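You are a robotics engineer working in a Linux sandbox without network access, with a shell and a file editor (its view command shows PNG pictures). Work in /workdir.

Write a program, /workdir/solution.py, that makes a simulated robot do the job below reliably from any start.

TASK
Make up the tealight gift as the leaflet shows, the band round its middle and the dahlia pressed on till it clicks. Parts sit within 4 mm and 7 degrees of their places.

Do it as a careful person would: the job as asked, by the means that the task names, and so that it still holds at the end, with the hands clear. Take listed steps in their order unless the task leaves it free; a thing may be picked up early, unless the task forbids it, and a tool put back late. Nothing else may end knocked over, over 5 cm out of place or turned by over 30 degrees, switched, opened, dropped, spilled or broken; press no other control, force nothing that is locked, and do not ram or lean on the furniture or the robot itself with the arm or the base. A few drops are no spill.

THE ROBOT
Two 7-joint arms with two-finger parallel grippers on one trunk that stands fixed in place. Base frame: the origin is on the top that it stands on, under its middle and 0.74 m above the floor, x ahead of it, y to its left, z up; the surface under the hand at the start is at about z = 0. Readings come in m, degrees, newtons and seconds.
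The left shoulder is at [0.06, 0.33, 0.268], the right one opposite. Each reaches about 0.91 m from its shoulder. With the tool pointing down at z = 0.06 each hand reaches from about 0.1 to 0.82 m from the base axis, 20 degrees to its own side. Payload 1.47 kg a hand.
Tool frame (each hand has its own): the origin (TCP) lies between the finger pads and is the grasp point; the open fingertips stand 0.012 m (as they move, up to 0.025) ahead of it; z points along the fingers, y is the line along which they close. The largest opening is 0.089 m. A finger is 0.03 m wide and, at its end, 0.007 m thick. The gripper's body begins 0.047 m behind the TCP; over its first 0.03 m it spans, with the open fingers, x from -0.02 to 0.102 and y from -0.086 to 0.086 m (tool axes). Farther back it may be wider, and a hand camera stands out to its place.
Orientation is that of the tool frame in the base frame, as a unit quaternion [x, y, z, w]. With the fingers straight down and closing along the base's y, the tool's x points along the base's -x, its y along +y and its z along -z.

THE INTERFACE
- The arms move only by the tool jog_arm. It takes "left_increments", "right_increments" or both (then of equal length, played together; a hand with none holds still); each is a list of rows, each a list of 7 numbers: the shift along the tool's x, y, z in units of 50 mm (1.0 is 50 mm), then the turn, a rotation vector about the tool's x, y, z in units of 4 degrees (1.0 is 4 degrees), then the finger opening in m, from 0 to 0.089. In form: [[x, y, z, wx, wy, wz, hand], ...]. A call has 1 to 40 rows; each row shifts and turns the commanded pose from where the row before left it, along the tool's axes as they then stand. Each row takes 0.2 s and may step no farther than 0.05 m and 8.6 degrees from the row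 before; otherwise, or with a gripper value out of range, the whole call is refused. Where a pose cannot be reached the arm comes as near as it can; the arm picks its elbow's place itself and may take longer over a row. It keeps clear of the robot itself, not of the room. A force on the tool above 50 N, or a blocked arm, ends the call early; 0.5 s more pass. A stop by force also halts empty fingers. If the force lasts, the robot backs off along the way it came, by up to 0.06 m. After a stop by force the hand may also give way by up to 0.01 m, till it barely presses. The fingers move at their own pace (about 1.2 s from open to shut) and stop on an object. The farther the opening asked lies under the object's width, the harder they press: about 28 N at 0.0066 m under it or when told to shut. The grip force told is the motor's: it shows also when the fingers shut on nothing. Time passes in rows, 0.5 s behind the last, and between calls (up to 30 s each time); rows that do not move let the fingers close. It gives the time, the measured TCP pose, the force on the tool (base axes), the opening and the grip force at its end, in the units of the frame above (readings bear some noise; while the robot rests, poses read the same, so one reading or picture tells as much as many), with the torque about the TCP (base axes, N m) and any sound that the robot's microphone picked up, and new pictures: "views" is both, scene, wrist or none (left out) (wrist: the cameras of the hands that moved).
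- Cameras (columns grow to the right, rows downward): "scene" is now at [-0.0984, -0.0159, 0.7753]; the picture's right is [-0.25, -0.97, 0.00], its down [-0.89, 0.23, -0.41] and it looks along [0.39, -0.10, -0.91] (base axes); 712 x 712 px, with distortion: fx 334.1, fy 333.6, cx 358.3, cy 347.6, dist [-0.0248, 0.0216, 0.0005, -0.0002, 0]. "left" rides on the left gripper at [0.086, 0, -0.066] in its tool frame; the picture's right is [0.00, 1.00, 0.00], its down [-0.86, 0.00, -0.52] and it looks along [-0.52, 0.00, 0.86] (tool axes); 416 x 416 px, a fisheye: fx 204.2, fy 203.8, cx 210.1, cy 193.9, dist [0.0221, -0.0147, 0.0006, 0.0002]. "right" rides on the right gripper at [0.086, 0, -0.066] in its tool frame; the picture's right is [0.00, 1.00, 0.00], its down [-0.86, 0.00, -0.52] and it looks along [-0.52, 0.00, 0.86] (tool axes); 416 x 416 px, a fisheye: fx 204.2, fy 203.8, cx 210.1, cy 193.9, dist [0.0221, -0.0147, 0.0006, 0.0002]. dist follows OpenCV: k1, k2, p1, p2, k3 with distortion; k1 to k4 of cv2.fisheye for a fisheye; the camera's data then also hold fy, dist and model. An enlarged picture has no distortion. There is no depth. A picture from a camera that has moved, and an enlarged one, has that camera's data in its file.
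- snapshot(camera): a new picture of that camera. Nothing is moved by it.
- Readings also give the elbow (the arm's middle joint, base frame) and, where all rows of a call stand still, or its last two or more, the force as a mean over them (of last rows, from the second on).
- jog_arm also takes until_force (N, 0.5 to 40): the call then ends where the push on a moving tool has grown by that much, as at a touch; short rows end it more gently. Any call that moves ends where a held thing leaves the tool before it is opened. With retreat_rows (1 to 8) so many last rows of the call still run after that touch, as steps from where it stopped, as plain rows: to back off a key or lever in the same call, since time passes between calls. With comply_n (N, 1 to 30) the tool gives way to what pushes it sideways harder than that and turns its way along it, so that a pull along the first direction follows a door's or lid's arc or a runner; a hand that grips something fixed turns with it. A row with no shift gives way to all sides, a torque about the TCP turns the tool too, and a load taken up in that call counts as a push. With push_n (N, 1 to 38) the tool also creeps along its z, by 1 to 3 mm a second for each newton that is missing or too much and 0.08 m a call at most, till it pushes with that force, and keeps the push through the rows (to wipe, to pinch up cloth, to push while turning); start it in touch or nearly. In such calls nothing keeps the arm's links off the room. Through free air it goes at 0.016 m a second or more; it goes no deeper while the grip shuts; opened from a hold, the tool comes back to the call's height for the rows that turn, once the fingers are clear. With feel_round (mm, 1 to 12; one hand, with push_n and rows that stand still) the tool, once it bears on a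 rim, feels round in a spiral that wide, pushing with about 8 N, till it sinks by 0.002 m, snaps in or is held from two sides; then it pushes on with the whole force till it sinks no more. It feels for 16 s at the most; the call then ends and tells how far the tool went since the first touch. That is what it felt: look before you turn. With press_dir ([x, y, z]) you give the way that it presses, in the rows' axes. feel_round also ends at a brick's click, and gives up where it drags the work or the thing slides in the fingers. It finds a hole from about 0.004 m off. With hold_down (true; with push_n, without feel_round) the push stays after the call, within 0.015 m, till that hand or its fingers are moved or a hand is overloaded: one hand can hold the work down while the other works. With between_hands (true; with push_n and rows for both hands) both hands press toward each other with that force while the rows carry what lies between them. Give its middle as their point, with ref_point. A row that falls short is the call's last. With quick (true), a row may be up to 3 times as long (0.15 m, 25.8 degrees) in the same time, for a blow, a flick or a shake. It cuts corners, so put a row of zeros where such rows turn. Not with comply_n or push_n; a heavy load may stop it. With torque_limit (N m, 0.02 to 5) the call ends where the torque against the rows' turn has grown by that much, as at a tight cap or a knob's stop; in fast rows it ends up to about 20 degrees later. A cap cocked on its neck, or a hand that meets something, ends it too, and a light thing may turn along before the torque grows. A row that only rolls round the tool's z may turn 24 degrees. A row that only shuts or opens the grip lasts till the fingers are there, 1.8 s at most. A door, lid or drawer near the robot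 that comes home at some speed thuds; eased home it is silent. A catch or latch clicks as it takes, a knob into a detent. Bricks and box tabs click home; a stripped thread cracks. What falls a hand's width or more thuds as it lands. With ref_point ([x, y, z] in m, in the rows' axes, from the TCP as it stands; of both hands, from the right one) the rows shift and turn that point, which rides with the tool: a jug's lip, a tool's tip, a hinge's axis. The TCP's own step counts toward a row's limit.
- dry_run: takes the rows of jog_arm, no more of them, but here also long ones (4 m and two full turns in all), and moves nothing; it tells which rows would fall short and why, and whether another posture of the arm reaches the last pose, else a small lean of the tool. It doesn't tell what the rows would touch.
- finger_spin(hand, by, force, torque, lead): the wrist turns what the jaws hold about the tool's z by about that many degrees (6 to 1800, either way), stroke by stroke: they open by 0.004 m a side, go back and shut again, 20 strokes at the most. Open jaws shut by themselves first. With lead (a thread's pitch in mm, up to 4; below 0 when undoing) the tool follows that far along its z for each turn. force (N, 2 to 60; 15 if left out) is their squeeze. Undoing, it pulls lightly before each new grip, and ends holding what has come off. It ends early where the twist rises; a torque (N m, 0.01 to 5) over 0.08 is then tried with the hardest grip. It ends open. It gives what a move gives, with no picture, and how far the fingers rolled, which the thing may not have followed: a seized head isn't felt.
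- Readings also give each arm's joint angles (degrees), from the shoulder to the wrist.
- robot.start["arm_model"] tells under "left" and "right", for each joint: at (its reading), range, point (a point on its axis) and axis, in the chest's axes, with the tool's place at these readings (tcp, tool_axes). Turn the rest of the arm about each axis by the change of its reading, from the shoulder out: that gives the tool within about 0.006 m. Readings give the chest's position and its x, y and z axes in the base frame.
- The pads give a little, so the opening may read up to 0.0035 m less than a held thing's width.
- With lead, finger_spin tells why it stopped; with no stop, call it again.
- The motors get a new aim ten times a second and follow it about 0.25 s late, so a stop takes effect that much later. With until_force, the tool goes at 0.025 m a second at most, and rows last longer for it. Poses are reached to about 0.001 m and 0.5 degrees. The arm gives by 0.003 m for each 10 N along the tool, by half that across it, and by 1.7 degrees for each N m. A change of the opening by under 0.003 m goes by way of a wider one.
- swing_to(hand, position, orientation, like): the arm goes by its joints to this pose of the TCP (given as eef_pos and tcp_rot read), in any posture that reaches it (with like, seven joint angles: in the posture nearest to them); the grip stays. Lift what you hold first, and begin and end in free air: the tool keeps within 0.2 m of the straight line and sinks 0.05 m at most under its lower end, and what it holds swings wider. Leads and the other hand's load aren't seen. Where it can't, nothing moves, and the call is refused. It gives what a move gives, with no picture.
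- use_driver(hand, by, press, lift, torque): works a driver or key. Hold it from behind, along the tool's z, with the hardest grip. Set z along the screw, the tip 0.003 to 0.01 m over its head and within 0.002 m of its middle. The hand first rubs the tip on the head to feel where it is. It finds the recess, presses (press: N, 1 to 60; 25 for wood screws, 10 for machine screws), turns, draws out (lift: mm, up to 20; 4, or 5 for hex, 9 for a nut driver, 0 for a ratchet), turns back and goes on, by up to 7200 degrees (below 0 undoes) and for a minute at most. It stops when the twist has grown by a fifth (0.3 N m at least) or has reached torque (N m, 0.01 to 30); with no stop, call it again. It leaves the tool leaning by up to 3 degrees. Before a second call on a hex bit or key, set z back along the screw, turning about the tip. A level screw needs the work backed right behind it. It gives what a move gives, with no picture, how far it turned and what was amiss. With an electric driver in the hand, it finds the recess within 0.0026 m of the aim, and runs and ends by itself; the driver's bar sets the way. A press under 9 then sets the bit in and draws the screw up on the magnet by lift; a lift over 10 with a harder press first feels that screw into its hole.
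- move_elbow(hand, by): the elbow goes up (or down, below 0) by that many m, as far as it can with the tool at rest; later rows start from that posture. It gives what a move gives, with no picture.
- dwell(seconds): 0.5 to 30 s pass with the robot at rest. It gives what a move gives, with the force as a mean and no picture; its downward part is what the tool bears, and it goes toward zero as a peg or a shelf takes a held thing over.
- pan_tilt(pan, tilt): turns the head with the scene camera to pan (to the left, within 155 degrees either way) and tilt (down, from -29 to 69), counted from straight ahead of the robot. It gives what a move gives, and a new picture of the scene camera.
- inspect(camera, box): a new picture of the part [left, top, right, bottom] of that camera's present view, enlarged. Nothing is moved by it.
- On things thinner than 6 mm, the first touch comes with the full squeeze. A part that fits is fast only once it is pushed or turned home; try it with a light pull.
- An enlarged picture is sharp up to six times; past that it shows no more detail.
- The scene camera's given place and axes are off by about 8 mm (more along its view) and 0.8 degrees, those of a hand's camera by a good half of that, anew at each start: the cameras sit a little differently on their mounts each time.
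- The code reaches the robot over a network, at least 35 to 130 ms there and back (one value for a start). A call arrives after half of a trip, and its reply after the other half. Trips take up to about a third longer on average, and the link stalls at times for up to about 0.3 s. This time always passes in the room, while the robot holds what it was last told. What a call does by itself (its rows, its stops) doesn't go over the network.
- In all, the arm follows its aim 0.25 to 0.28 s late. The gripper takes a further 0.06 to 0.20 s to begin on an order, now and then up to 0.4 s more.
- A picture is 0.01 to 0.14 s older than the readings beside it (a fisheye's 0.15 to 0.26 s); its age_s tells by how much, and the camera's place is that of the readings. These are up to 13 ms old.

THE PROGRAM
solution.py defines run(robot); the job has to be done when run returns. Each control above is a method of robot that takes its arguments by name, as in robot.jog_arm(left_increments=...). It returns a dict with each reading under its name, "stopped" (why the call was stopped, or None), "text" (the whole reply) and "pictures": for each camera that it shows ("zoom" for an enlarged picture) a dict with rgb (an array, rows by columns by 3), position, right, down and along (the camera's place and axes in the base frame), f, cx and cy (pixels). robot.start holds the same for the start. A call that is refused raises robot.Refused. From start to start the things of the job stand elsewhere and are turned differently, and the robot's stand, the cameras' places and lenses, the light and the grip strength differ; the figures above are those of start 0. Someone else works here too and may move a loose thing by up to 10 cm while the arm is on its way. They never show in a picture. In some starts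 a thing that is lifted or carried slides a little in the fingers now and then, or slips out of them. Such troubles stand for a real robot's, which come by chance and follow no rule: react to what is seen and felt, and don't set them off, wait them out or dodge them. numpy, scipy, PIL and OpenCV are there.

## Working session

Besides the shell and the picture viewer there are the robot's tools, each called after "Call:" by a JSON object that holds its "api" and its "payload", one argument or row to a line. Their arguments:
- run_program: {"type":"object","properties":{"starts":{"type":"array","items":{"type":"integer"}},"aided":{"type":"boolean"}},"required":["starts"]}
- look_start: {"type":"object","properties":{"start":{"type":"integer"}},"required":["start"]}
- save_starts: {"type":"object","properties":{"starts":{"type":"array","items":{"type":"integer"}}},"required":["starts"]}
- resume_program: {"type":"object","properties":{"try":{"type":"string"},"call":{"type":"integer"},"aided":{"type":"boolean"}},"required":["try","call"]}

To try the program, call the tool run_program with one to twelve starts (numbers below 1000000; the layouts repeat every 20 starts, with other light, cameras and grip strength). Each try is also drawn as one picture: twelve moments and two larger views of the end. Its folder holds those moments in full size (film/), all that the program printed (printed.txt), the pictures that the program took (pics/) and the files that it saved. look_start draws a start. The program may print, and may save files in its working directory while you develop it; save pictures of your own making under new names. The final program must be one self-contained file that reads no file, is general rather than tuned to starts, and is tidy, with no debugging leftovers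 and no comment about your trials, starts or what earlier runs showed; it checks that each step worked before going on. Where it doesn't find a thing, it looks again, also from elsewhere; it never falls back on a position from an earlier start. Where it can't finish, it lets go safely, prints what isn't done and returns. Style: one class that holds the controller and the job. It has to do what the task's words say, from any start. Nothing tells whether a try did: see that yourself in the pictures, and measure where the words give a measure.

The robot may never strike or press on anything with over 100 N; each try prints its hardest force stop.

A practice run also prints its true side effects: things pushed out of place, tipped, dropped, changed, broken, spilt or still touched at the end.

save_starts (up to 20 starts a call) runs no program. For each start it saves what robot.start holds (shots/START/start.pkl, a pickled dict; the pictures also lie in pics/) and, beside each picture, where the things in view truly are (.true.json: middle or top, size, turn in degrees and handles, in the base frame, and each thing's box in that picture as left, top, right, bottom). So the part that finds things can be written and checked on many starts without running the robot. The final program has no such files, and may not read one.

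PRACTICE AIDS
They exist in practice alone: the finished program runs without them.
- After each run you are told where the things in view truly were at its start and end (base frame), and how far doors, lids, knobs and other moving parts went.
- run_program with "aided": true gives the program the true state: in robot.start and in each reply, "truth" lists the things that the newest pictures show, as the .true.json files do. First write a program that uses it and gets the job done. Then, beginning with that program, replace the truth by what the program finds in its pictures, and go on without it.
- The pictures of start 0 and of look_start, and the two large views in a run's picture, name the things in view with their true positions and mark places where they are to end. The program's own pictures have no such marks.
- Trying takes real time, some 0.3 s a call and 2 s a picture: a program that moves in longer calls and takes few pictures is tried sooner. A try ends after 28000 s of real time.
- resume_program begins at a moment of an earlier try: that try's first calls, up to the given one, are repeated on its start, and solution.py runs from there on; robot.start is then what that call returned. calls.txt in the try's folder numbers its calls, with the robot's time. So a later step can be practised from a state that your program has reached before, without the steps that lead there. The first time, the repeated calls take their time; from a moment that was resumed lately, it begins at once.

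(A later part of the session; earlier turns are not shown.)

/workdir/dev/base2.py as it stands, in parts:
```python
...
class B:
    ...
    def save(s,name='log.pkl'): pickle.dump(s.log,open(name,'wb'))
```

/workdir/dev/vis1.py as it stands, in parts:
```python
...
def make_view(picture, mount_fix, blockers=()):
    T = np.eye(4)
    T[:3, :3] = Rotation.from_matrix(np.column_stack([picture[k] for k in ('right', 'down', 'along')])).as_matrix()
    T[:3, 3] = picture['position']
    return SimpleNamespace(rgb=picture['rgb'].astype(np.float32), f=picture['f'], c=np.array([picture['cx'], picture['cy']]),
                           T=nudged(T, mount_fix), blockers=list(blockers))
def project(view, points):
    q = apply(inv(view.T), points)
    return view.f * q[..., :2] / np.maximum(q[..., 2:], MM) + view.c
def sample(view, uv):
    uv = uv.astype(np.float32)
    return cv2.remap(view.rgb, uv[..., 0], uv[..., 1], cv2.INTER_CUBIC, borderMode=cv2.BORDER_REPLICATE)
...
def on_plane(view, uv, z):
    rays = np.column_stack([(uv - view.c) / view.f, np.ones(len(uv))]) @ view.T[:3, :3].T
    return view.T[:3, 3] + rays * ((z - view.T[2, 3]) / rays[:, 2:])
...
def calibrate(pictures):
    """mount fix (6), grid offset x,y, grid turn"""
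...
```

```bash
cd /workdir; cat dev/vis1.py; cat dev/t_grid.py; cat dev/t_dim.py
```

```text
import itertools
from types import SimpleNamespace

import cv2
import numpy as np
from scipy.ndimage import gaussian_filter1d, grey_opening, maximum_filter1d
from scipy.optimize import least_squares
from scipy.spatial import ConvexHull
from scipy.spatial.transform import Rotation

MM = 1e-3
def pose(p=(0, 0, 0), yaw=0.0, pitch=0.0, roll=0.0):
    T = np.eye(4)
    T[:3, :3] = Rotation.from_euler('ZYX', [yaw, pitch, roll], degrees=True).as_matrix()
    T[:3, 3] = p
    return T
def inv(T): return np.linalg.inv(T)
def apply(T, points): return np.asarray(points) @ T[:3, :3].T + T[:3, 3]
def nudged(T, d):
    out = np.eye(4)
    out[:3, :3] = Rotation.from_rotvec(d[3:]).as_matrix()
    out[:3, 3] = d[:3]
    return T @ out
def corners(xs, ys, zs): return np.array(list(itertools.product(xs, ys, zs)), float)
def ring(radius, z, n=24):
    a = np.arange(n) * 2 * np.pi / n
    return np.column_stack([radius * np.cos(a), radius * np.sin(a), np.full(n, z)])
def along_edges(segments, spacing):
    out = []
    for a, b in segments:
        n = max(1, round(np.linalg.norm(b - a) / spacing))
        out += [[*(a + (b - a) * (k + 0.5) / n), *((b - a) / np.linalg.norm(b - a))] for k in range(n)]
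    return np.array(out).reshape(-1, 6)
def planes_of(points): return np.unique(ConvexHull(points).equations.round(7), axis=0)
def shape(solids=(), loops=(), spacing=2.0):
    solids = [s * MM for s in solids]
    segments = []
    for points in solids:
        hull = ConvexHull(points)
        for i, neighbours in enumerate(hull.neighbors):
            for k, j in enumerate(neighbours):
                if j > i and hull.equations[i, :3] @ hull.equations[j, :3] < 0.999:
                    segments.append(points[np.delete(hull.simplices[i], k)])
    rims = [pair for loop in loops for pair in zip(loop * MM, np.roll(loop, -1, axis=0) * MM)]
    return SimpleNamespace(solids=[planes_of(s) for s in solids], edges=along_edges(segments, spacing * MM),
                           rims=along_edges(rims, spacing * MM))
def make_view(picture, mount_fix, blockers=()):
    T = np.eye(4)
    T[:3, :3] = Rotation.from_matrix(np.column_stack([picture[k] for k in ('right', 'down', 'along')])).as_matrix()
    T[:3, 3] = picture['position']
    return SimpleNamespace(rgb=picture['rgb'].astype(np.float32), f=picture['f'], c=np.array([picture['cx'], picture['cy']]),
                           T=nudged(T, mount_fix), blockers=list(blockers))
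def project(view, points):
    q = apply(inv(view.T), points)
    return view.f * q[..., :2] / np.maximum(q[..., 2:], MM) + view.c
def sample(view, uv):
    uv = uv.astype(np.float32)
    return cv2.remap(view.rgb, uv[..., 0], uv[..., 1], cv2.INTER_CUBIC, borderMode=cv2.BORDER_REPLICATE)
def crosses(solids, eye, points, limit=np.inf):
    hit = np.zeros(len(points), bool)
    for planes in solids:
        slope = (points - eye) @ planes[:, :3].T
        t = -(planes[:, :3] @ eye + planes[:, 3]) / np.where(slope == 0, 1e-12, slope)
        enter, leave = np.where(slope < 0, t, 0).max(1), np.where(slope >= 0, t, np.inf).min(1)
        hit |= (enter < leave) & (enter < limit)
    return hit
def outline(view, model, T):
    eye = apply(inv(T), view.T[:3, 3])
    samples = np.vstack([model.edges, model.rims])
    P, tangent = samples[:, :3], samples[:, 3:]
    out = np.cross(tangent, eye - P)
    keep = np.linalg.norm(out, axis=1) > 0.25 * np.linalg.norm(eye - P, axis=1)
    out /= np.linalg.norm(out, axis=1, keepdims=True) + 1e-12
    n = len(model.edges)
    front, back = (crosses(model.solids, eye, P[:n] + s * 0.01 * MM * out[:n]) for s in (1, -1))
    keep[:n] &= front != back
    out[:n][front] *= -1
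    P, out, tangent = P[keep], out[keep], tangent[keep]
    world = apply(T, P)
    uv = project(view, world)
    along = project(view, apply(T, P + MM * tangent)) - uv
    normal = along[:, ::-1] * [1, -1] / np.linalg.norm(along, axis=1, keepdims=True)
    scale = ((project(view, apply(T, P + MM * out)) - uv) * normal).sum(1)
    keep = ((uv > 4) & (uv < np.array(view.rgb.shape[1::-1]) - 5)).all(1)
    for step in (0, 1.5 * MM):
        keep &= ~crosses(view.blockers, view.T[:3, 3], apply(T, P + step * out), 1.0)
    return P[keep], uv[keep], (normal * scale[:, None])[keep]
def edge_scores(view, uv, outward, reach):
    """outward: pixels per mm.  Scores of offsets in mm"""
    size = np.linalg.norm(outward, axis=1)
    ds = 0.5 / np.median(size)
    s = np.arange(-np.ceil(reach / ds) - 4, np.ceil((reach + 3.5) / ds) + 9) * ds
    sideways = (outward[:, ::-1] * [1, -1] / size[:, None])[:, None]
    line = uv[:, None] + s[:, None] * outward[:, None]
    colour = np.mean([sample(view, line + k * sideways) for k in (-1, 0, 1)], axis=0)
    colour = grey_opening(colour, size=(1, 2 * int(0.5 / ds + 1.5) + 1, 1))
    step = np.linalg.norm(gaussian_filter1d(colour, 1.5, axis=1, order=1, mode='nearest'), axis=2)
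    sharp = step / (step + 6)
    half = int(1.5 / ds)
    beyond = np.roll(maximum_filter1d(sharp, 2 * half + 1, axis=1), -(half + 6), axis=1)
    peak = (step >= np.roll(step, 1, 1)) & (step > np.roll(step, -1, 1)) & (abs(s) <= reach)
    before, after = np.roll(step, 1, 1), np.roll(step, -1, 1)
    where = s + ds * np.clip((before - after) / np.minimum(2 * (before - 2 * step + after), -1e-6), -0.5, 0.5)
    return s, where, np.where(peak, sharp * (1.1 - beyond), 0)
def observe(views, model, T, axes, reach):
    """For each outline point: jacobian (mm per unit of the six pose changes), and edge candidates"""
    out = []
    for view in views:
        P, uv, outward = outline(view, model, T)
        if len(P) < 3:
            continue
        moved = [project(view, apply(shifted(T, axes, d * 1e-5), P)) for d in np.eye(6)]
        J = np.stack([((m - uv) * outward).sum(1) / (outward ** 2).sum(1) / 1e-5 for m in moved], 1)
        out.append((J, *edge_scores(view, uv, outward, reach)))
    return out
def shifted(T, axes, d):
    out = T.copy()
    out[:3, 3] += axes @ d[:3]
    out[:3, :3] = Rotation.from_rotvec(axes @ d[3:]).as_matrix() @ T[:3, :3]
    return out
def fit(views, model, T, freedom, axes=np.eye(3), search=True):
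    """freedom: how far (mm, degrees) the pose may be off"""
    bound = np.array(freedom) * np.repeat([MM, np.pi / 180], 3)
    total = np.zeros(6)
    if search:
        seen = observe(views, model, T, axes, 0.5)
        if not seen:
            return T, 0.0
        effect = np.abs(np.vstack([o[0] for o in seen])).max(0) * bound
        widest = np.argsort(effect)[-3:]
        steps = [np.linspace(-b, b, 2 * min(int(e / 0.7), 8) + 1) if k in widest and e > 0.7 else [0] for k, (b, e) in enumerate(zip(bound, effect))]
        tries = np.array(list(itertools.product(*steps)))
        votes = 0
        for J, s, _, score in observe(views, model, T, axes, np.linalg.norm(effect[widest]) + 1):
            width = max(0.5, effect.max() / 16) / (s[1] - s[0])
            soft = gaussian_filter1d(maximum_filter1d(score, int(2 * width) + 1, axis=1), width / 2, axis=1)
            index = np.clip(np.rint((tries @ J.T - s[0]) / (s[1] - s[0])).astype(int), 0, len(s) - 1)
            votes = votes + soft[np.arange(len(J)), index].sum(1)
        total = tries[np.argmax(votes)]
        T = shifted(T, axes, total)
    quality = 0.0
    for reach in (2.0, 1.5, 1.0, 0.6, 0.6):
        seen = observe(views, model, T, axes, reach)
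        if not seen:
            return T, 0.0
        J = np.vstack([o[0] for o in seen])
        best = [(score * np.exp(-(s / reach) ** 2)).argmax(1)[:, None] for _, s, _, score in seen]
        offset, weight = (np.concatenate([np.take_along_axis(o[k], b, 1)[:, 0] for o, b in zip(seen, best)]) for k in (2, 3))
        weight = np.where(weight > 0.15, weight, 0)
        d = np.zeros(6)
        for _ in range(6):
            w = weight / (1 + ((offset - J @ d) / (reach / 4)) ** 2) / 0.3 ** 2
            d = np.linalg.solve(J.T @ (J * w[:, None]) + np.diag(4 / bound ** 2), J.T @ (w * offset) - 4 * total / bound ** 2)
        total = total + d
        T = shifted(T, axes, d)
        quality = np.mean(np.minimum(weight / 0.4, 1) * (abs(offset - J @ d) < 0.35))
    return T, quality
def draw(view,model,T,k=2):
    im=cv2.resize(view.rgb.astype(np.uint8),None,fx=k,fy=k,interpolation=cv2.INTER_CUBIC)
    P,uv,o=outline(view,model,T)
    for a in uv: cv2.circle(im,tuple(np.rint(((a+.5)*k-.5)*16).astype(int)),16,(0,255,0),-1,cv2.LINE_AA,4)
    return im
BOARD_TOP=0.008; GRID=0.02
def on_plane(view, uv, z):
    rays = np.column_stack([(uv - view.c) / view.f, np.ones(len(uv))]) @ view.T[:3, :3].T
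    return view.T[:3, 3] + rays * ((z - view.T[2, 3]) / rays[:, 2:])
def grid_marks(rgb):
    grey = rgb.astype(np.float32).mean(2)
    smooth = cv2.GaussianBlur(np.log(grey + 10), (0, 0), 1.0)
    gx, gy = (cv2.Sobel(smooth, -1, i, 1 - i, ksize=1) / 2 for i in (1, 0))
    xx, yy = (cv2.Sobel(smooth, -1, i, 2 - i, ksize=1) for i in (2, 0))
    xy = cv2.Sobel(smooth, -1, 1, 1, ksize=3) / 4
    bend = (xx + yy) / 2 - np.hypot((xx - yy) / 2, xy)
    angle = 0.5 * np.arctan2(-2 * xy, yy - xx)
    normal = np.dstack([np.cos(angle), np.sin(angle)])
    shift = normal * (-(gx * normal[..., 0] + gy * normal[..., 1]) / np.minimum(bend, -1e-6))[..., None]
    ground, kernel = cv2.medianBlur(grey.astype(np.uint8), 5), np.ones((11, 11))
    plain = cv2.dilate(ground, kernel) < 1.15 * cv2.erode(ground, kernel) + 3
    found = (bend < -0.006) & (abs(shift) < 0.5).all(2) & plain
    return (np.argwhere(found)[:, ::-1] + shift[found])[::3], (normal[found][:, ::-1] * [1, -1])[::3]
def calibrate(pictures):
    """mount fix (6), grid offset x,y, grid turn"""
    x = np.zeros(9); marks = []
    def grid_coords(x, picture, uv):
        return apply(pose((x[6], x[7], 0), np.degrees(x[8])), on_plane(make_view(picture, x[:6]), uv, BOARD_TOP) - [0.35, 0, 0])[:, :2]
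    def misfit(x):
        out = [grid_coords(x, picture, uv)[np.arange(len(uv)), axis] for picture, uv, axis in marks]
        return ((np.concatenate(out) + GRID / 2) % GRID - GRID / 2) / MM
    for picture in pictures:
        uv, tangent = grid_marks(picture['rgb'])
        d = (grid_coords(x, picture, uv + tangent) - grid_coords(x, picture, uv)) @ [1, 1j]
        if not marks:
            x[8] = -np.angle((d ** 4 / abs(d) ** 4).sum()) / 4
            d = d * np.exp(1j * x[8])
        straight = abs(np.sin(2 * np.angle(d))) < 0.25
        uv, axis = uv[straight], (abs(d.real) > abs(d.imag))[straight].astype(int)
        if not marks:
            waves = np.exp(2j * np.pi * grid_coords(x, picture, uv) / GRID)
            x[6:8] = [-np.angle(waves[axis == k, k].sum()) * GRID / (2 * np.pi) for k in (0, 1)]
        marks.append((picture, uv, axis))
        for scale in (4, 1, 0.2):
            x = least_squares(lambda x: np.append(misfit(x), x[:6] / np.repeat([0.05, 0.1], 3)*scale), x, loss='cauchy', f_scale=scale, x_scale=MM).x
    return x, np.mean(abs(misfit(x)) < 0.4)
import pickle,sys,numpy as np,cv2
from scipy.spatial.transform import Rotation as Rot
from scipy.optimize import least_squares
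from scipy.ndimage import map_coordinates
np.set_printoptions(precision=3,suppress=True,linewidth=160)
L=[l for l in pickle.load(open(sys.argv[1],'rb')) if l[0]=='grid' and (len(sys.argv)<3 or l[1]==sys.argv[2])]
G=0.02
def cam(z,fix):
    A=Rot.from_matrix(np.column_stack([z['right'],z['down'],z['along']])).as_matrix()
    return z['position']+A@fix[:3],A@Rot.from_rotvec(fix[3:]).as_matrix()
def onplane(z,c,uv,zz=0.008):
    d=np.column_stack([(uv[:,0]-z['cx'])/z['f'],(uv[:,1]-z['cy'])/z['f'],np.ones(len(uv))])@c[1].T
    return c[0]+d*((zz-c[0][2])/d[:,2])[:,None]
def ridge(z):
    g=np.log(z['rgb'].astype(np.float32).mean(2)+10)
    s=cv2.GaussianBlur(g,(0,0),1.0)
    xx=cv2.Sobel(s,-1,2,0,ksize=1);yy=cv2.Sobel(s,-1,0,2,ksize=1);xy=cv2.Sobel(s,-1,1,1,ksize=3)/4
    gx=cv2.Sobel(s,-1,1,0,ksize=1)/2;gy=cv2.Sobel(s,-1,0,1,ksize=1)/2
    lam=(xx+yy)/2-np.hypot((xx-yy)/2,xy); a=0.5*np.arctan2(-2*xy,yy-xx); nx,ny=np.cos(a),np.sin(a)
    t=-(gx*nx+gy*ny)/np.minimum(lam,-1e-6)
    m=cv2.medianBlur(z['rgb'].mean(2).astype(np.uint8),5)
    calm=cv2.dilate(m,np.ones((11,11)))<1.15*cv2.erode(m,np.ones((11,11)))+3
    ok=(lam<-0.006)&(abs(t*nx)<0.5)&(abs(t*ny)<0.5)&calm
    v,u=np.nonzero(ok)
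    return np.column_stack([u+(t*nx)[ok],v+(t*ny)[ok]]),np.column_stack([-ny[ok],nx[ok]])
obs=[]
for tag,h,(p,R),z,_ in L:
    uv,t=ridge(z); c=cam(z,np.zeros(6)); P=onplane(z,c,uv); T=onplane(z,c,uv+t)-P
    ang=np.arctan2(T[:,1],T[:,0]); ax=(abs(T[:,0])>abs(T[:,1])).astype(int)
    ok=abs(np.sin(2*ang))<0.3; uv,ax,P=uv[ok],ax[ok],P[ok]
    co=P[np.arange(len(P)),ax]; ph=[np.angle(np.exp(2j*np.pi*co[ax==k]/G).sum())/2/np.pi*G for k in(0,1)]
    def res(x):
        c=cam(z,np.zeros(6)); c=(c[0]+x[:3],Rot.from_rotvec(x[3:]).as_matrix()@c[1])
        co=onplane(z,c,uv)[np.arange(len(uv)),ax]; return ((co+G/2)%G-G/2)*1e3
    x=np.array([-ph[0],-ph[1],0,0,0,0])
    for s in(3,1,0.3,0.1): x=least_squares(res,x,loss='cauchy',f_scale=s,x_scale=[1e-3]*3+[5e-3]*3).x
    r=res(x); print(len(uv),(abs(r)<0.3).mean().round(2),np.median(abs(r)).round(3),x[:3]*1e3,np.degrees(x[3:]))
    obs.append(((c[0]+x[:3],Rot.from_rotvec(x[3:]).as_matrix()@c[1]),z,(p,R)))
for mode in('cam',):
  def res(x):
    out=[]
    for (cp,cR),z,(p,R) in obs:
        if mode=='cam': c=cam(z,x[:6])
        else: c=(p+R@(np.array([0.086,0,-0.066])+x[:3]),R@np.array([[0,1,0],[-0.8558,0,-0.5173],[-0.5173,0,0.8558]]).T@Rot.from_rotvec(x[3:6]).as_matrix())
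        W=Rot.from_euler('z',x[8]).as_matrix(); d=W@c[0]+[x[6],x[7],0]-cp; d[:2]=(d[:2]+G/2)%G-G/2
        out.append([*(d*1e3),*(np.degrees(Rot.from_matrix(W@c[1]@cR.T).as_rotvec())*3)])
    return np.array(out).ravel()
  x=np.zeros(9); x[6:8]=(obs[0][0][0]-obs[0][1]['position'])[:2]
  x=least_squares(res,x,x_scale=1e-3).x; print(mode,x[:3]*1e3,np.degrees(x[3:6]),x[6:8]*1e3,np.degrees(x[8])); print(res(x).reshape(-1,6)/[1,1,1,3,3,3])
import pickle,sys,time
sys.path.insert(0,'dev')
from vis1 import *
from PIL import Image
np.set_printoptions(precision=2,suppress=True,linewidth=160)
L6=pickle.load(open('runs/006_start14/log.pkl','rb'));L=pickle.load(open('runs/007_start14/log.pkl','rb'))
FX={}
for h in('left','right'):
    t=time.time();x,q=calibrate([l[3] for l in L6 if l[0]=='grid' and l[1]==h]); print(h,x[:3]*1e3,np.degrees(x[3:6]),x[6:8]*1e3,np.degrees(x[8]),q,time.time()-t); FX[h]=x[:6]
pickle.dump(FX,open('dev/fx14.pkl','wb'))
V=[make_view(l[3],FX[l[1]]) for l in L]
FLAT=[4,4,.02,.01,.01,4]
def show(T): return (T[:3,3]*1e3).round(2),Rotation.from_matrix(T[:3,:3]).as_euler('ZYX',degrees=True).round(2)
def resid(views,model,T,name):
    for v in views:
        P,uv,o=outline(v,model,T); s,where,score=edge_scores(v,uv,o,1.6); b=score.argmax(1); off=where[np.arange(len(b)),b]; w=score.max(1)
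        keys={}
        E=np.vstack([model.edges,model.rims])
        for p,f,ww in zip(P,off,w):
            t=E[np.argmin(np.linalg.norm(E[:,:3]-p,axis=1)),3:]
            k=','.join('*' if abs(t[i])>.9 else str(round(p[i]*1e3)) for i in range(3)) if abs(t).max()>.98 and not len(model.rims) else f'z{p[2]*1e3:.0f} q{int(np.degrees(np.arctan2(p[1],p[0]))%360//90)}'
            if ww>.2: keys.setdefault(k,[]).append(f)
        print(name,'eye',(apply(inv(T),v.T[:3,3])*1e3).round(),' | '.join(f'{k}: {np.median(x):.2f}' for k,x in keys.items() if len(x)>3))
def back(v,T,uv,axis,val):
    d=T[:3,:3].T@v.T[:3,:3]@np.array([*((np.array(uv)-v.c)/v.f),1]); o=apply(inv(T),v.T[:3,3])*1e3
    return o+d*(val-o[axis])/d[axis]
if __name__=='__main__':
  band=shape([corners((-13,13),(-27.3,27.3),(0,25.6))],spacing=1.5)
  T,q=fit(V[:5],band,pose((.438,-.347,.008),94),FLAT); print(show(T),q); resid(V[:5],band,T,'band'); Tb=T
  def end(s): return np.vstack([corners((s*80.3,s*82),(-23,23),(0,18)),corners((s*80.3,s*81.2),(-21.5,21.5),(20,))])
  tray=shape([corners((-82,82),(-23,23),(0,11.3)),end(1),end(-1)])
  T,q=fit(V[7:12],tray,pose((.307,-.173,.008),-114),FLAT); print(show(T),q); resid(V[7:12],tray,T,'tray')
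  k=416/380
  for uv in((8,196),(14,209),(318,198),(311,212)): print('endwall',back(V[8],T,np.array(uv)*k,0,-82),back(V[8],T,np.array(uv)*k,0,-81))
  for uv in((185,35),(198,243),(178,40),(183,232),(150,141),(153,230)): print('band',back(V[3],Tb,np.array(uv)*k,0,-13),back(V[3],Tb,np.array(uv)*k,0,13))
  tl=shape([],[ring(19,16)])
  T,q=fit(V[12:14],tl,pose((.345,.051,.008),0),[4,4,2,.01,.01,.01]); print(show(T),q); resid(V[12:14],tl,T,'tl')
  T,q=fit(V[14:15],tl,pose((.233,-.027,.008),0),[4,4,2,5,5,.01]); print(show(T),q); resid(V[14:15],tl,T,'tl')
  V6=[make_view(l[3],FX[l[1]]) for l in L6 if l[0]=='lid']
  lid=shape([corners((-84,84),(-25,25),(0,17))])
  T,q=fit(V6,lid,pose((.438,-.123,.008),-94),FLAT); print(show(T),q); resid(V6,lid,T,'lid')
  # dahlia outline
  knob=shape([],[ring(4.3,15)],spacing=1)
  VD=[V[5]]+[make_view(l[3],FX[l[1]]) for l in L6 if l[0]=='dah'][1:]
  T,q=fit(VD,knob,pose((.311,-.352,.008),120),[4,4,2,.01,.01,.01]); print(show(T),q); resid(VD,knob,T,'knob'); T[2,3]=.008
  a=np.radians(np.arange(0,360,1.5)); r=np.arange(15,24,.05)
  for z in(7,):
    P=np.stack([np.cos(a)[:,None]*r,np.sin(a)[:,None]*r,np.full((len(a),len(r)),z)],-1)*MM
    I=sample(V[5],project(V[5],apply(T,P))).mean(2); rr=r[(I>120).sum(1)-1]; print(np.median(rr.reshape(12,20),0),rr.reshape(12,20).max(1))
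  for uv in((82,120),(146,103),(210,120),(0,160),(291,153),(301,177),(146,121),(116,212),(171,210),(143,237)): print('dah',uv,back(V[6],pose(T[:3,3],0),np.array(uv)*k,1,0))
  print(apply(inv(pose(T[:3,3],0)),V[6].T[:3,3]))
```

```bash
cd /workdir; cat solution.py | sed -n 60,200p; python dev/t_grid.py runs/006_start14/log.pkl left; python dev/t_grid.py runs/006_start14/log.pkl right; python dev/t_grid.py runs/004_start0/log.pkl; cat shots/14/pics/000_scene.true.json | head -80
```

```text
        r=s.note(s.r.inspect(camera=h,box=[int(c[0]-half),int(c[1]-half),int(c[0]+half),int(c[1]+half)]))
        z=r['pictures']['zoom']; s.log.append((tag,h,s.pose(h) if h!='scene' else None,z,{k:v for k,v in s.last.items() if k not in('pictures','text')}))
        return z
    def save(s,name='log.pkl'): pickle.dump(s.log,open(name,'wb'))
def run(robot):
    b=B(robot); L,R='left','right'
    _m=b.move
    def mv(*a,**k): k.setdefault('v',False); return _m(*a,**k)
    b.move=mv
    b.move(L,[0.33,0.38,0.45],tool(20))
    band=[0.438,-0.347,0.021]; tray=[0.307,-0.173,0.018]; tl=[0.345,0.051,0.017]; iv=[0.233,-0.027,0.017]; dah=[0.311,-0.352,0.016]
    for yaw,pitch in((-86,31),(-86,0),(-86,-35)): b.aim(R,band,0.17,yaw,pitch); b.zoom(R,42,tag='band')
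    b.zoom(R,17,(210+28,194),tag='band')
    b.aim(R,band,0.17,-130,0); b.zoom(R,42,tag='band')
    b.aim(R,dah,0.17,-90,31); b.zoom(R,30,tag='dah')
    b.aim(R,dah,0.2,-90,-42); b.zoom(R,25,tag='dah')
    b.aim(R,tray,0.2,-114,31); b.zoom(R,90,tag='tray')
    e=np.array(tray)+rz(-114)@[-0.075,0,0]
    b.aim(R,e,0.17,-114,-25); b.zoom(R,35,tag='tray')
    b.aim(R,e,0.17,-114,31); b.zoom(R,35,tag='tray')
    b.aim(R,e,0.17,-204,-25); b.zoom(R,35,tag='tray')
    b.aim(R,tray,0.2,-204,0); b.zoom(R,95,tag='tray')
    b.aim(R,tl,0.17,-180,31); b.zoom(R,30,tag='tl')
    b.aim(R,tl,0.17,-180,-30); b.zoom(R,30,tag='tl')
    b.aim(R,iv,0.17,-180,0); b.zoom(R,30,tag='tl')
    b.move(R,[0.35,-0.2,0.15],tool(-90))
    b.move(R,[0.311,-0.352,0.08],tool(-90),g=0.06)
    b.move(R,[0.311,-0.352,0.0105+tip(0.04)],step=0.01,until_force=4)
    b.move(R,g=0.0,hold=6)
    b.move(R,[0.311,-0.352,0.12])
    b.move(R,[0.38,-0.08,0.22],tool(-90,80))
    b.move(L,[0.38,0.3,0.3],tool(270))
    tgt=b.pose(R)[0]+b.pose(R)[1][:,2]*0.022
    b.aim(L,tgt,0.22,270,-50); b.zoom(L,25,tag='dahunder')
    b.move(R,[0.38,-0.08,0.22],tool(-90,50),hold=3); b.zoom(L,25,(210,182),tag='dahunder')
    b.move(R,[0.38,-0.08,0.22],tool(-90,0),hold=3); b.zoom(L,110,(210,225),tag='grip')
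    b.move(R,[0.38,-0.08,0.22],tool(0,0),hold=3); b.zoom(L,110,(210,225),tag='grip')
    b.move(R,[0.311,-0.352,0.12],tool(-90));b.move(R,[0.311,-0.352,0.03],step=0.01,until_force=3);b.move(R,g=0.06,hold=4)
    b.move(R,[0.311,-0.352,0.12])
    b.move(R,[0.438,-0.123,0.12],tool(-94),g=0.07)
    b.move(R,[0.438,-0.123,0.012+tip(0.05)],step=0.01,until_force=4);b.move(R,g=0.0,hold=6)
    b.move(R,[0.438,-0.123,0.12])
    b.move(R,[0.38,-0.08,0.15],tool(-90,80),hold=3); b.zoom(L,35,(210,190),tag='lidunder')
    b.move(R,[0.38,-0.08,0.15],tool(-90,60),hold=3); b.zoom(L,35,(210,190),tag='lidunder')
    b.move(R,[0.438,-0.123,0.12],tool(-94));b.move(R,[0.438,-0.123,0.03],step=0.01,until_force=3);b.move(R,g=0.07,hold=4)
    b.move(R,[0.438,-0.123,0.12])
    b.save()
6750 0.97 0.057 [-5.539 -0.801  1.794] [ 0.108  0.18  -0.567]
6175 0.96 0.074 [-7.359 -0.806  1.822] [ 0.173  0.301 -1.054]
7147 0.97 0.065 [-7.415 -2.059  1.565] [-0.137  0.049 -0.548]
7141 0.97 0.09 [-6.076 -3.746  1.768] [-0.32  -0.015 -0.456]
cam [ 1.406  0.841 -1.568] [0.111 0.026 0.479] [-6.11  -0.604] -0.23061247039928195
[[-0.203  0.271 -0.096 -0.035 -0.036 -0.129]
 [ 0.194 -0.265 -0.047 -0.084 -0.023  0.427]
 [ 0.159  0.123  0.137  0.007  0.05  -0.147]
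 [-0.15  -0.129  0.011  0.027  0.002 -0.169]]
5196 0.9 0.08 [-2.78  -0.495 -0.291] [ 0.551 -0.18   0.558]
5623 0.95 0.078 [-3.093 -1.863  0.389] [ 0.235 -0.317  0.708]
5891 0.87 0.089 [-3.662 -5.1   -0.49 ] [-0.008 -0.575  0.512]
4883 0.88 0.092 [-6.428 -5.32   0.306] [-0.307 -0.187  0.692]
cam [2.616 1.836 0.665] [ 0.038  0.653 -0.355] [-5.886 -2.715] 0.058766391458407854
[[-0.315 -0.07  -0.    -0.     0.021 -0.024]
 [ 0.36  -0.321 -0.013  0.037  0.054 -0.007]
 [ 0.241  0.429  0.202 -0.052  0.005  0.023]
 [-0.287 -0.039  0.075 -0.03   0.022  0.01 ]]
9187 0.96 0.059 [-2.6   -0.715 -1.902] [ 0.295 -0.2    0.248]
9190 0.95 0.069 [-2.402 -0.609 -1.933] [ 0.263 -0.23   0.309]
7080 0.97 0.069 [-2.517  0.03  -2.13 ] [-0.06  -0.312  0.346]
9200 0.94 0.079 [-1.912  0.345 -2.309] [-0.279 -0.134  0.404]
10159 0.97 0.078 [-0.927  1.236 -1.76 ] [-0.397 -0.025  0.269]
6799 0.95 0.084 [-0.536  0.587 -2.302] [-0.19   0.304  0.379]
9066 0.95 0.062 [ 0.306  0.517 -1.97 ] [-0.313  0.264  0.256]
7848 0.95 0.081 [-0.351 -0.049 -2.285] [0.04  0.283 0.399]
8885 0.97 0.072 [-0.71  -0.959 -2.333] [0.229 0.21  0.35 ]
cam [-0.606 -1.566  1.749] [-0.251  0.307 -0.209] [-1.224 -0.4  ] 0.0471514538974294
[[-0.191 -0.002  0.154  0.012 -0.051  0.008]
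 [-0.131 -0.134 -0.013  0.013 -0.021 -0.013]
 [ 0.245 -0.003 -0.066  0.032 -0.018  0.004]
 [ 0.002 -0.032 -0.001  0.027 -0.019 -0.019]
 [ 0.218  0.068 -0.148  0.019  0.     0.019]
 [-0.24  -0.025 -0.003  0.033 -0.052  0.005]
 [ 0.016 -0.018  0.205  0.009 -0.013  0.004]
 [-0.068  0.117 -0.018  0.025  0.006 -0.014]
 [ 0.15   0.03   0.132  0.022  0.001  0.003]]
{"time_s": 0.0, "things": [{"name": "slim card tray", "centre": [0.307, -0.173, 0.018], "size": [0.164, 0.046, 0.02], "yaw": -114.0, "tilt": 0, "foot_top_z": [0.008, 0.028], "box": [370, 338, 432, 370]}, {"name": "peach tealight", "centre": [0.345, 0.051, 0.017], "size": [0.038, 0.038, 0.017], "yaw": -85.0, "tilt": 0, "foot_top_z": [0.008, 0.025], "box": [312, 343, 326, 357]}, {"name": "ivory tealight", "centre": [0.368, 0.263, 0.017], "size": [0.038, 0.038, 0.017], "yaw": 33.0, "tilt": 0, "foot_top_z": [0.008, 0.025], "box": [234, 344, 250, 358]}, {"name": "ivory tealight", "centre": [0.233, -0.027, 0.017], "size": [0.038, 0.038, 0.017], "yaw": 172.0, "tilt": 0, "foot_top_z": [0.008, 0.025], "box": [344, 376, 358, 392]}, {"name": "peach tealight", "centre": [0.318, 0.199, 0.017], "size": [0.038, 0.038, 0.017], "yaw": -157.0, "tilt": 0, "foot_top_z": [0.008, 0.025], "box": [257, 357, 272, 372]}, {"name": "slim flowered lid", "centre": [0.438, -0.123, 0.016], "size": [0.168, 0.05, 0.017], "yaw": -94.0, "tilt": 0, "foot_top_z": [0.008, 0.025], "box": [347, 308, 405, 327]}, {"name": "ribbon band", "centre": [0.438, -0.347, 0.023], "size": [0.026, 0.055, 0.03], "yaw": 94.0, "tilt": 0, "foot_top_z": [0.008, 0.038], "box": [442, 299, 458, 319]}, {"name": "paper dahlia", "centre": [0.311, -0.352, 0.016], "size": [0.041, 0.041, 0.016], "yaw": 120.0, "tilt": 0, "foot_top_z": [0.008, 0.024], "box": [455, 339, 470, 353]}, {"name":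 "leaflet", "centre": [0.624, -0.114, 0.133], "size": [0.42, 0.193, 0.265], "yaw": -88.0, "tilt": 0, "foot_top_z": [0.0, 0.265], "box": [284, 184, 438, 304]}, {"name": "black project board", "centre": [0.346, -0.078, 0.004], "size": [0.78, 0.32, 0.008], "yaw": -90.0, "tilt": 0, "foot_top_z": [0.0, 0.008], "box": [220, 291, 511, 418]}]}
```

View /workdir/start0/pics/000_scene.png

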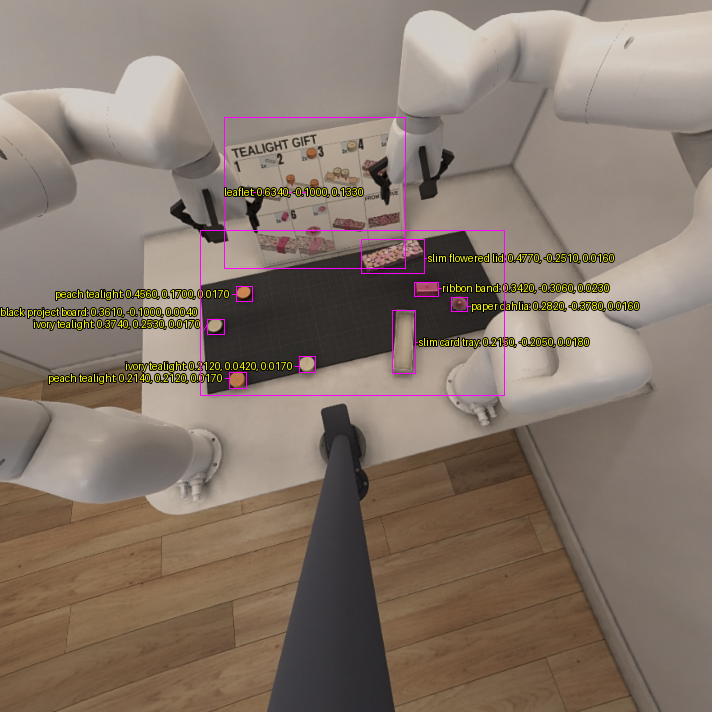

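```bash
cd /workdir; cat > dev/t_cal2.py <<'E'
import pickle,sys,time
sys.path.insert(0,'dev')
from vis1 import *
np.set_printoptions(precision=3,suppress=True,linewidth=170)
for f,h in (('runs/006_start14/log.pkl','left'),('runs/006_start14/log.pkl','right'),('runs/004_start0/log.pkl','right')):
    L=[l for l in pickle.load(open(f,'rb')) if l[0]=='grid' and l[1]==h]
    print(f,h)
    for l in L:
        z=l[3]; p,R=l[2]
        A=np.column_stack([z[k] for k in('right','down','along')])
        print(p,Rotation.from_matrix(R@np.diag([-1,1,-1])).as_euler('ZYX',degrees=True),'f',round(z['f']),'look',on_plane(make_view(z,np.zeros(6)),np.array([[208,208.]]),0.008)[0],'mount',R.T@(z['position']-p)*1e3, {k:z[k] for k in z if k not in('rgb','position','right','down','along','f')})
    x,q=calibrate([l[3] for l in L]); print(x[:3]*1e3,np.degrees(x[3:6]),x[6:8]*1e3,np.degrees(x[8]),q)
E
python dev/t_cal2.py
```

```text
runs/006_start14/log.pkl left
[0.41  0.107 0.11 ] [19.978 20.012 -0.101] f 311 look [0.391 0.101 0.008] mount [ 85.968   0.374 -66.176] {'cx': 208.0, 'cy': 207.6, 'age_s': 0.229}
[0.379 0.087 0.113] [50.158  0.049 -0.104] f 311 look [0.39  0.1   0.008] mount [ 85.93    0.249 -65.828] {'cx': 208.0, 'cy': 207.6, 'age_s': 0.224}
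[0.387 0.139 0.114] [100.128  19.798  -0.046] f 311 look [0.39  0.121 0.008] mount [ 85.658  -0.429 -66.2  ] {'cx': 208.0, 'cy': 207.6, 'age_s': 0.237}
[0.396 0.099 0.095] [159.964  -0.093   0.133] f 311 look [0.39  0.101 0.008] mount [ 86.456  -0.654 -65.742] {'cx': 208.0, 'cy': 207.6, 'age_s': 0.24}
[ 1.603  0.864 -1.537] [ 0.119 -0.005  0.584] [ 4.435 -2.326] 0.010440037241825196 0.8438964516848918
runs/006_start14/log.pkl right
[ 0.39  -0.107  0.111] [-19.856  19.905   0.143] f 311 look [ 0.372 -0.1    0.008] mount [ 86.318   0.587 -67.121] {'cx': 208.0, 'cy': 207.6, 'age_s': 0.205}
[0.359 0.012 0.113] [-50.055   0.104  -0.048] f 311 look [ 0.371 -0.001  0.008] mount [ 86.366   0.692 -66.944] {'cx': 208.0, 'cy': 207.6, 'age_s': 0.186}
[ 0.369 -0.268  0.114] [-99.869  19.947   0.077] f 311 look [ 0.373 -0.249  0.008] mount [ 87.467   0.291 -66.553] {'cx': 208.0, 'cy': 207.6, 'age_s': 0.2}
[ 0.376 -0.099  0.096] [-159.964   -0.186   -0.265] f 311 look [ 0.369 -0.101  0.008] mount [ 86.902  -0.153 -67.082] {'cx': 208.0, 'cy': 207.6, 'age_s': 0.179}
[2.547 1.741 0.802] [ 0.031  0.663 -0.498] [ 4.73 -2.27] -0.10821424448483513 0.7825223435948362
runs/004_start0/log.pkl right
[ 0.39  -0.     0.109] [-0.129 31.214 -0.036] f 311 look [ 0.351 -0.     0.008] mount [ 86.489   0.169 -67.091] {'cx': 208.0, 'cy': 207.6, 'age_s': 0.216}
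[ 0.376 -0.002  0.11 ] [-0.147 23.317 -0.147] f 311 look [ 0.35  -0.003  0.008] mount [ 86.34   -0.208 -66.67 ] {'cx': 208.0, 'cy': 207.6, 'age_s': 0.225}
[ 0.359 -0.008  0.086] [-44.953  10.363   0.433] f 311 look [0.351 0.002 0.008] mount [ 86.266   0.492 -66.464] {'cx': 208.0, 'cy': 207.6, 'age_s': 0.206}
[0.349 0.017 0.113] [-90.163  -0.324   0.163] f 311 look [ 0.35  -0.001  0.008] mount [ 86.626   0.542 -66.69 ] {'cx': 208.0, 'cy': 207.6, 'age_s': 0.219}
[ 0.335 -0.017  0.16 ] [-134.857   24.894   -0.03 ] f 311 look [0.352 0.    0.008] mount [ 86.928   0.233 -66.375] {'cx': 208.0, 'cy': 207.6, 'age_s': 0.203}
[ 0.352 -0.     0.087] [-180.       0.344    0.115] f 311 look [ 0.351 -0.     0.008] mount [ 87.     -0.167 -66.48 ] {'cx': 208.0, 'cy': 207.6, 'age_s': 0.223}
[0.311 0.    0.107] [179.708  30.49   -0.198] f 311 look [0.35  0.001 0.008] mount [ 87.039  -0.04  -66.423] {'cx': 208.0, 'cy': 207.6, 'age_s': 0.211}
[ 0.362 -0.011  0.115] [135.227   0.318  -0.131] f 311 look [0.35  0.002 0.008] mount [ 86.78   -0.375 -66.419] {'cx': 208.0, 'cy': 207.6, 'age_s': 0.208}
[0.35  0.    0.114] [90.089  9.655  0.089] f 311 look [ 0.35  -0.001  0.008] mount [ 86.356  -0.582 -66.966] {'cx': 208.0, 'cy': 207.6, 'age_s': 0.206}
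[-29.129   5.841   2.741] [-0.391 -0.248  3.713] [-1.323 29.814] 3.991490830375778 0.41187754462887566
```

```bash
cd /workdir; cat > dev/t_cal3.py <<'E'
import pickle,sys,time,glob
sys.path.insert(0,'dev')
from vis1 import *
np.set_printoptions(precision=3,suppress=True,linewidth=170)
CAM_R=np.array([[0,1,0],[-0.8558,0,-0.5173],[-0.5173,0,0.8558]]).T
for f in ('runs/004_start0/log.pkl','runs/006_start14/log.pkl','runs/007_start14/log.pkl'):
  for h in('left','right'):
    L=[l for l in pickle.load(open(f,'rb')) if l[1]==h]
    if len(L)<3: continue
    A=[];b=[];rr=[]
    for l in L:
        z=l[3]; p,R=l[2]
        C=np.column_stack([z[k] for k in('right','down','along')])
        A.append(np.hstack([R,np.eye(3)])); b.append(z['position']-p); rr.append(Rotation.from_matrix(CAM_R.T@R.T@C).as_rotvec(degrees=True))
    x=np.linalg.lstsq(np.vstack(A),np.concatenate(b),rcond=None)[0]
    res=(np.vstack(A)@x-np.concatenate(b)).reshape(-1,3)*1e3
    print(f,h,len(L),x*1e3,'res',res.std(0),'rot',np.mean(rr,0),np.std(rr,0))
    if h=='left' and '006' in f: print(np.array(rr)[:4]); print([l[4]['left_joint angles'] for l in L[:4]]); print(L[0][4])
E
python dev/t_cal3.py
```

```text
runs/004_start0/log.pkl right 18 [ 86.51   -0.022 -66.232   0.458   0.092   0.398] res [0.087 0.124 0.189] rot [-0.002  0.028 -0.044] [0.057 0.027 0.043]
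runs/006_start14/log.pkl left 10 [ 86.561  -0.018 -66.26    0.261   0.718  -0.313] res [0.06  0.101 0.098] rot [-0.02   0.003 -0.027] [0.044 0.026 0.037]
[[ 0.076  0.002 -0.035]
 [ 0.023  0.064 -0.099]
 [ 0.027  0.017  0.062]
 [-0.081  0.018 -0.027]]
[[40.7, 9.8, -15.6, 125.0, 19.1, 61.5, -146.5], [47.3, -2.8, -10.0, 140.9, -0.7, 41.8, -91.9], [41.2, -12.8, -16.3, 154.8, 26.9, 28.6, -77.8], [30.5, 1.0, 4.0, 140.3, 0.1, 38.9, 14.4]]
{'stopped': None, 't': 4.5, 'left_eef_pos': [0.4098, 0.1075, 0.1103], 'left_tcp_rot': [-0.171, 0.97, -0.031, -0.171], 'left_ft_force': [-0.4, 0.1, 0.6], 'left_mean force': [0.47, 0.07, -0.3], 'left_ft_torque': [0.01, 0.01, 0.0], 'left_finger_gap': 0.0886, 'left_gripper_force': 0.1, 'left_joint angles': [40.7, 9.8, -15.6, 125.0, 19.1, 61.5, -146.5], 'left_elbow': [0.1455, 0.2763, 0.5475], 'right_eef_pos': [0.3293, -0.3795, 0.4499], 'right_tcp_rot': [0.172, 0.985, 0.0, 0.0], 'right_ft_force': [1.1, -0.3, 0.0], 'right_mean force': [-0.09, -0.05, -0.16], 'right_ft_torque': [0.0, -0.04, -0.02], 'right_finger_gap': 0.089, 'right_gripper_force': 0.1, 'right_joint angles': [59.8, -48.3, -32.4, 107.6, -25.8, 113.6, -134.2], 'right_elbow': [-0.0119, -0.5102, 0.4964], "left joints allow a turn about the tool's z of": [30.0, -350.0], 'chest position': [0.0002, 0.0001, 0.2681], 'chest axes': [[1.0, 0.0, 0.0], [0.0, 1.0, 0.0], [0.0, 0.0, 1.0]], 'head pan, tilt': [-7.8, 59.8], 'truth': [{'name': 'slim card tray', 'centre': [0.307, -0.173, 0.018], 'size': [0.164, 0.046, 0.02], 'yaw': -114.0, 'tilt': 0, 'foot_top_z': [0.008, 0.028]}, {'name': 'peach tealight', 'centre': [0.345, 0.051, 0.017], 'size': [0.038, 0.038, 0.017], 'yaw': -85.0, 'tilt': 0, 'foot_top_z': [0.008, 0.025]}, {'name': 'ivory tealight', 'centre': [0.368, 0.263, 0.017], 'size': [0.038, 0.038,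 0.017], 'yaw': 33.0, 'tilt': 0, 'foot_top_z': [0.008, 0.025]}, {'name': 'ivory tealight', 'centre': [0.233, -0.027, 0.017], 'size': [0.038, 0.038, 0.017], 'yaw': 172.0, 'tilt': 0, 'foot_top_z': [0.008, 0.025]}, {'name': 'peach tealight', 'centre': [0.318, 0.199, 0.017], 'size': [0.038, 0.038, 0.017], 'yaw': -157.0, 'tilt': 0, 'foot_top_z': [0.008, 0.025]}, {'name': 'slim flowered lid', 'centre': [0.438, -0.123, 0.016], 'size': [0.168, 0.05, 0.017], 'yaw': -94.0, 'tilt': 0, 'foot_top_z': [0.008, 0.025]}, {'name': 'ribbon band', 'centre': [0.438, -0.347, 0.023], 'size': [0.026, 0.055, 0.03], 'yaw': 94.0, 'tilt': 0, 'foot_top_z': [0.008, 0.038]}, {'name': 'paper dahlia', 'centre': [0.311, -0.352, 0.016], 'size': [0.041, 0.041, 0.016], 'yaw': 120.0, 'tilt': 0, 'foot_top_z': [0.008, 0.024]}, {'name': 'black project board', 'centre': [0.346, -0.078, 0.004], 'size': [0.78, 0.32, 0.008], 'yaw': -90.0, 'tilt': 0, 'foot_top_z': [0.0, 0.008]}, {'name': 'leaflet', 'centre': [0.624, -0.114, 0.133], 'size': [0.42, 0.193, 0.265], 'yaw': -88.0, 'tilt': 0, 'foot_top_z': [0.0, 0.265]}]}
runs/006_start14/log.pkl right 10 [ 86.529   0.063 -66.413   0.524   0.407   0.528] res [0.141 0.173 0.095] rot [-0.017  0.006 -0.024] [0.044 0.051 0.043]
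runs/007_start14/log.pkl left 6 [ 43.702   0.169 -33.233  -0.042  53.6   -11.892] res [0.037 0.    0.037] rot [-0.057 -0.055  0.017] [0.008 0.004 0.005]
runs/007_start14/log.pkl right 15 [ 86.327   0.049 -66.218   0.464   0.659   0.676] res [0.2   0.126 0.161] rot [-0.03   0.024 -0.016] [0.048 0.06  0.043]
```

```bash
cd /workdir; cat > dev/t_cal4.py <<'E'
import pickle,sys,time,glob
sys.path.insert(0,'dev')
from vis1 import *
from PIL import Image
np.set_printoptions(precision=3,suppress=True,linewidth=170)
L=[l for l in pickle.load(open('runs/006_start14/log.pkl','rb')) if l[0]=='grid']
ims=[]
for l in L:
    v=make_view(l[3],np.zeros(6))
    c=on_plane(v,np.array([[208,208.]]),0.008)[0]; c=np.round(c/0.02)*0.02
    xs=c[0]+np.arange(0.1,-0.1,-0.0005); ys=c[1]+np.arange(0.1,-0.1,-0.0005)
    P=np.stack([*np.meshgrid(xs,ys,indexing='ij'),np.full((400,400),0.008)],-1)
    im=sample(v,project(v,P)); ims.append(np.clip(im,0,255).astype(np.uint8))
Image.fromarray(np.vstack([np.hstack(ims[:4]),np.hstack(ims[4:])])).save('pics/rect.png')
E
python dev/t_cal4.py
```

```text
(no output)
```

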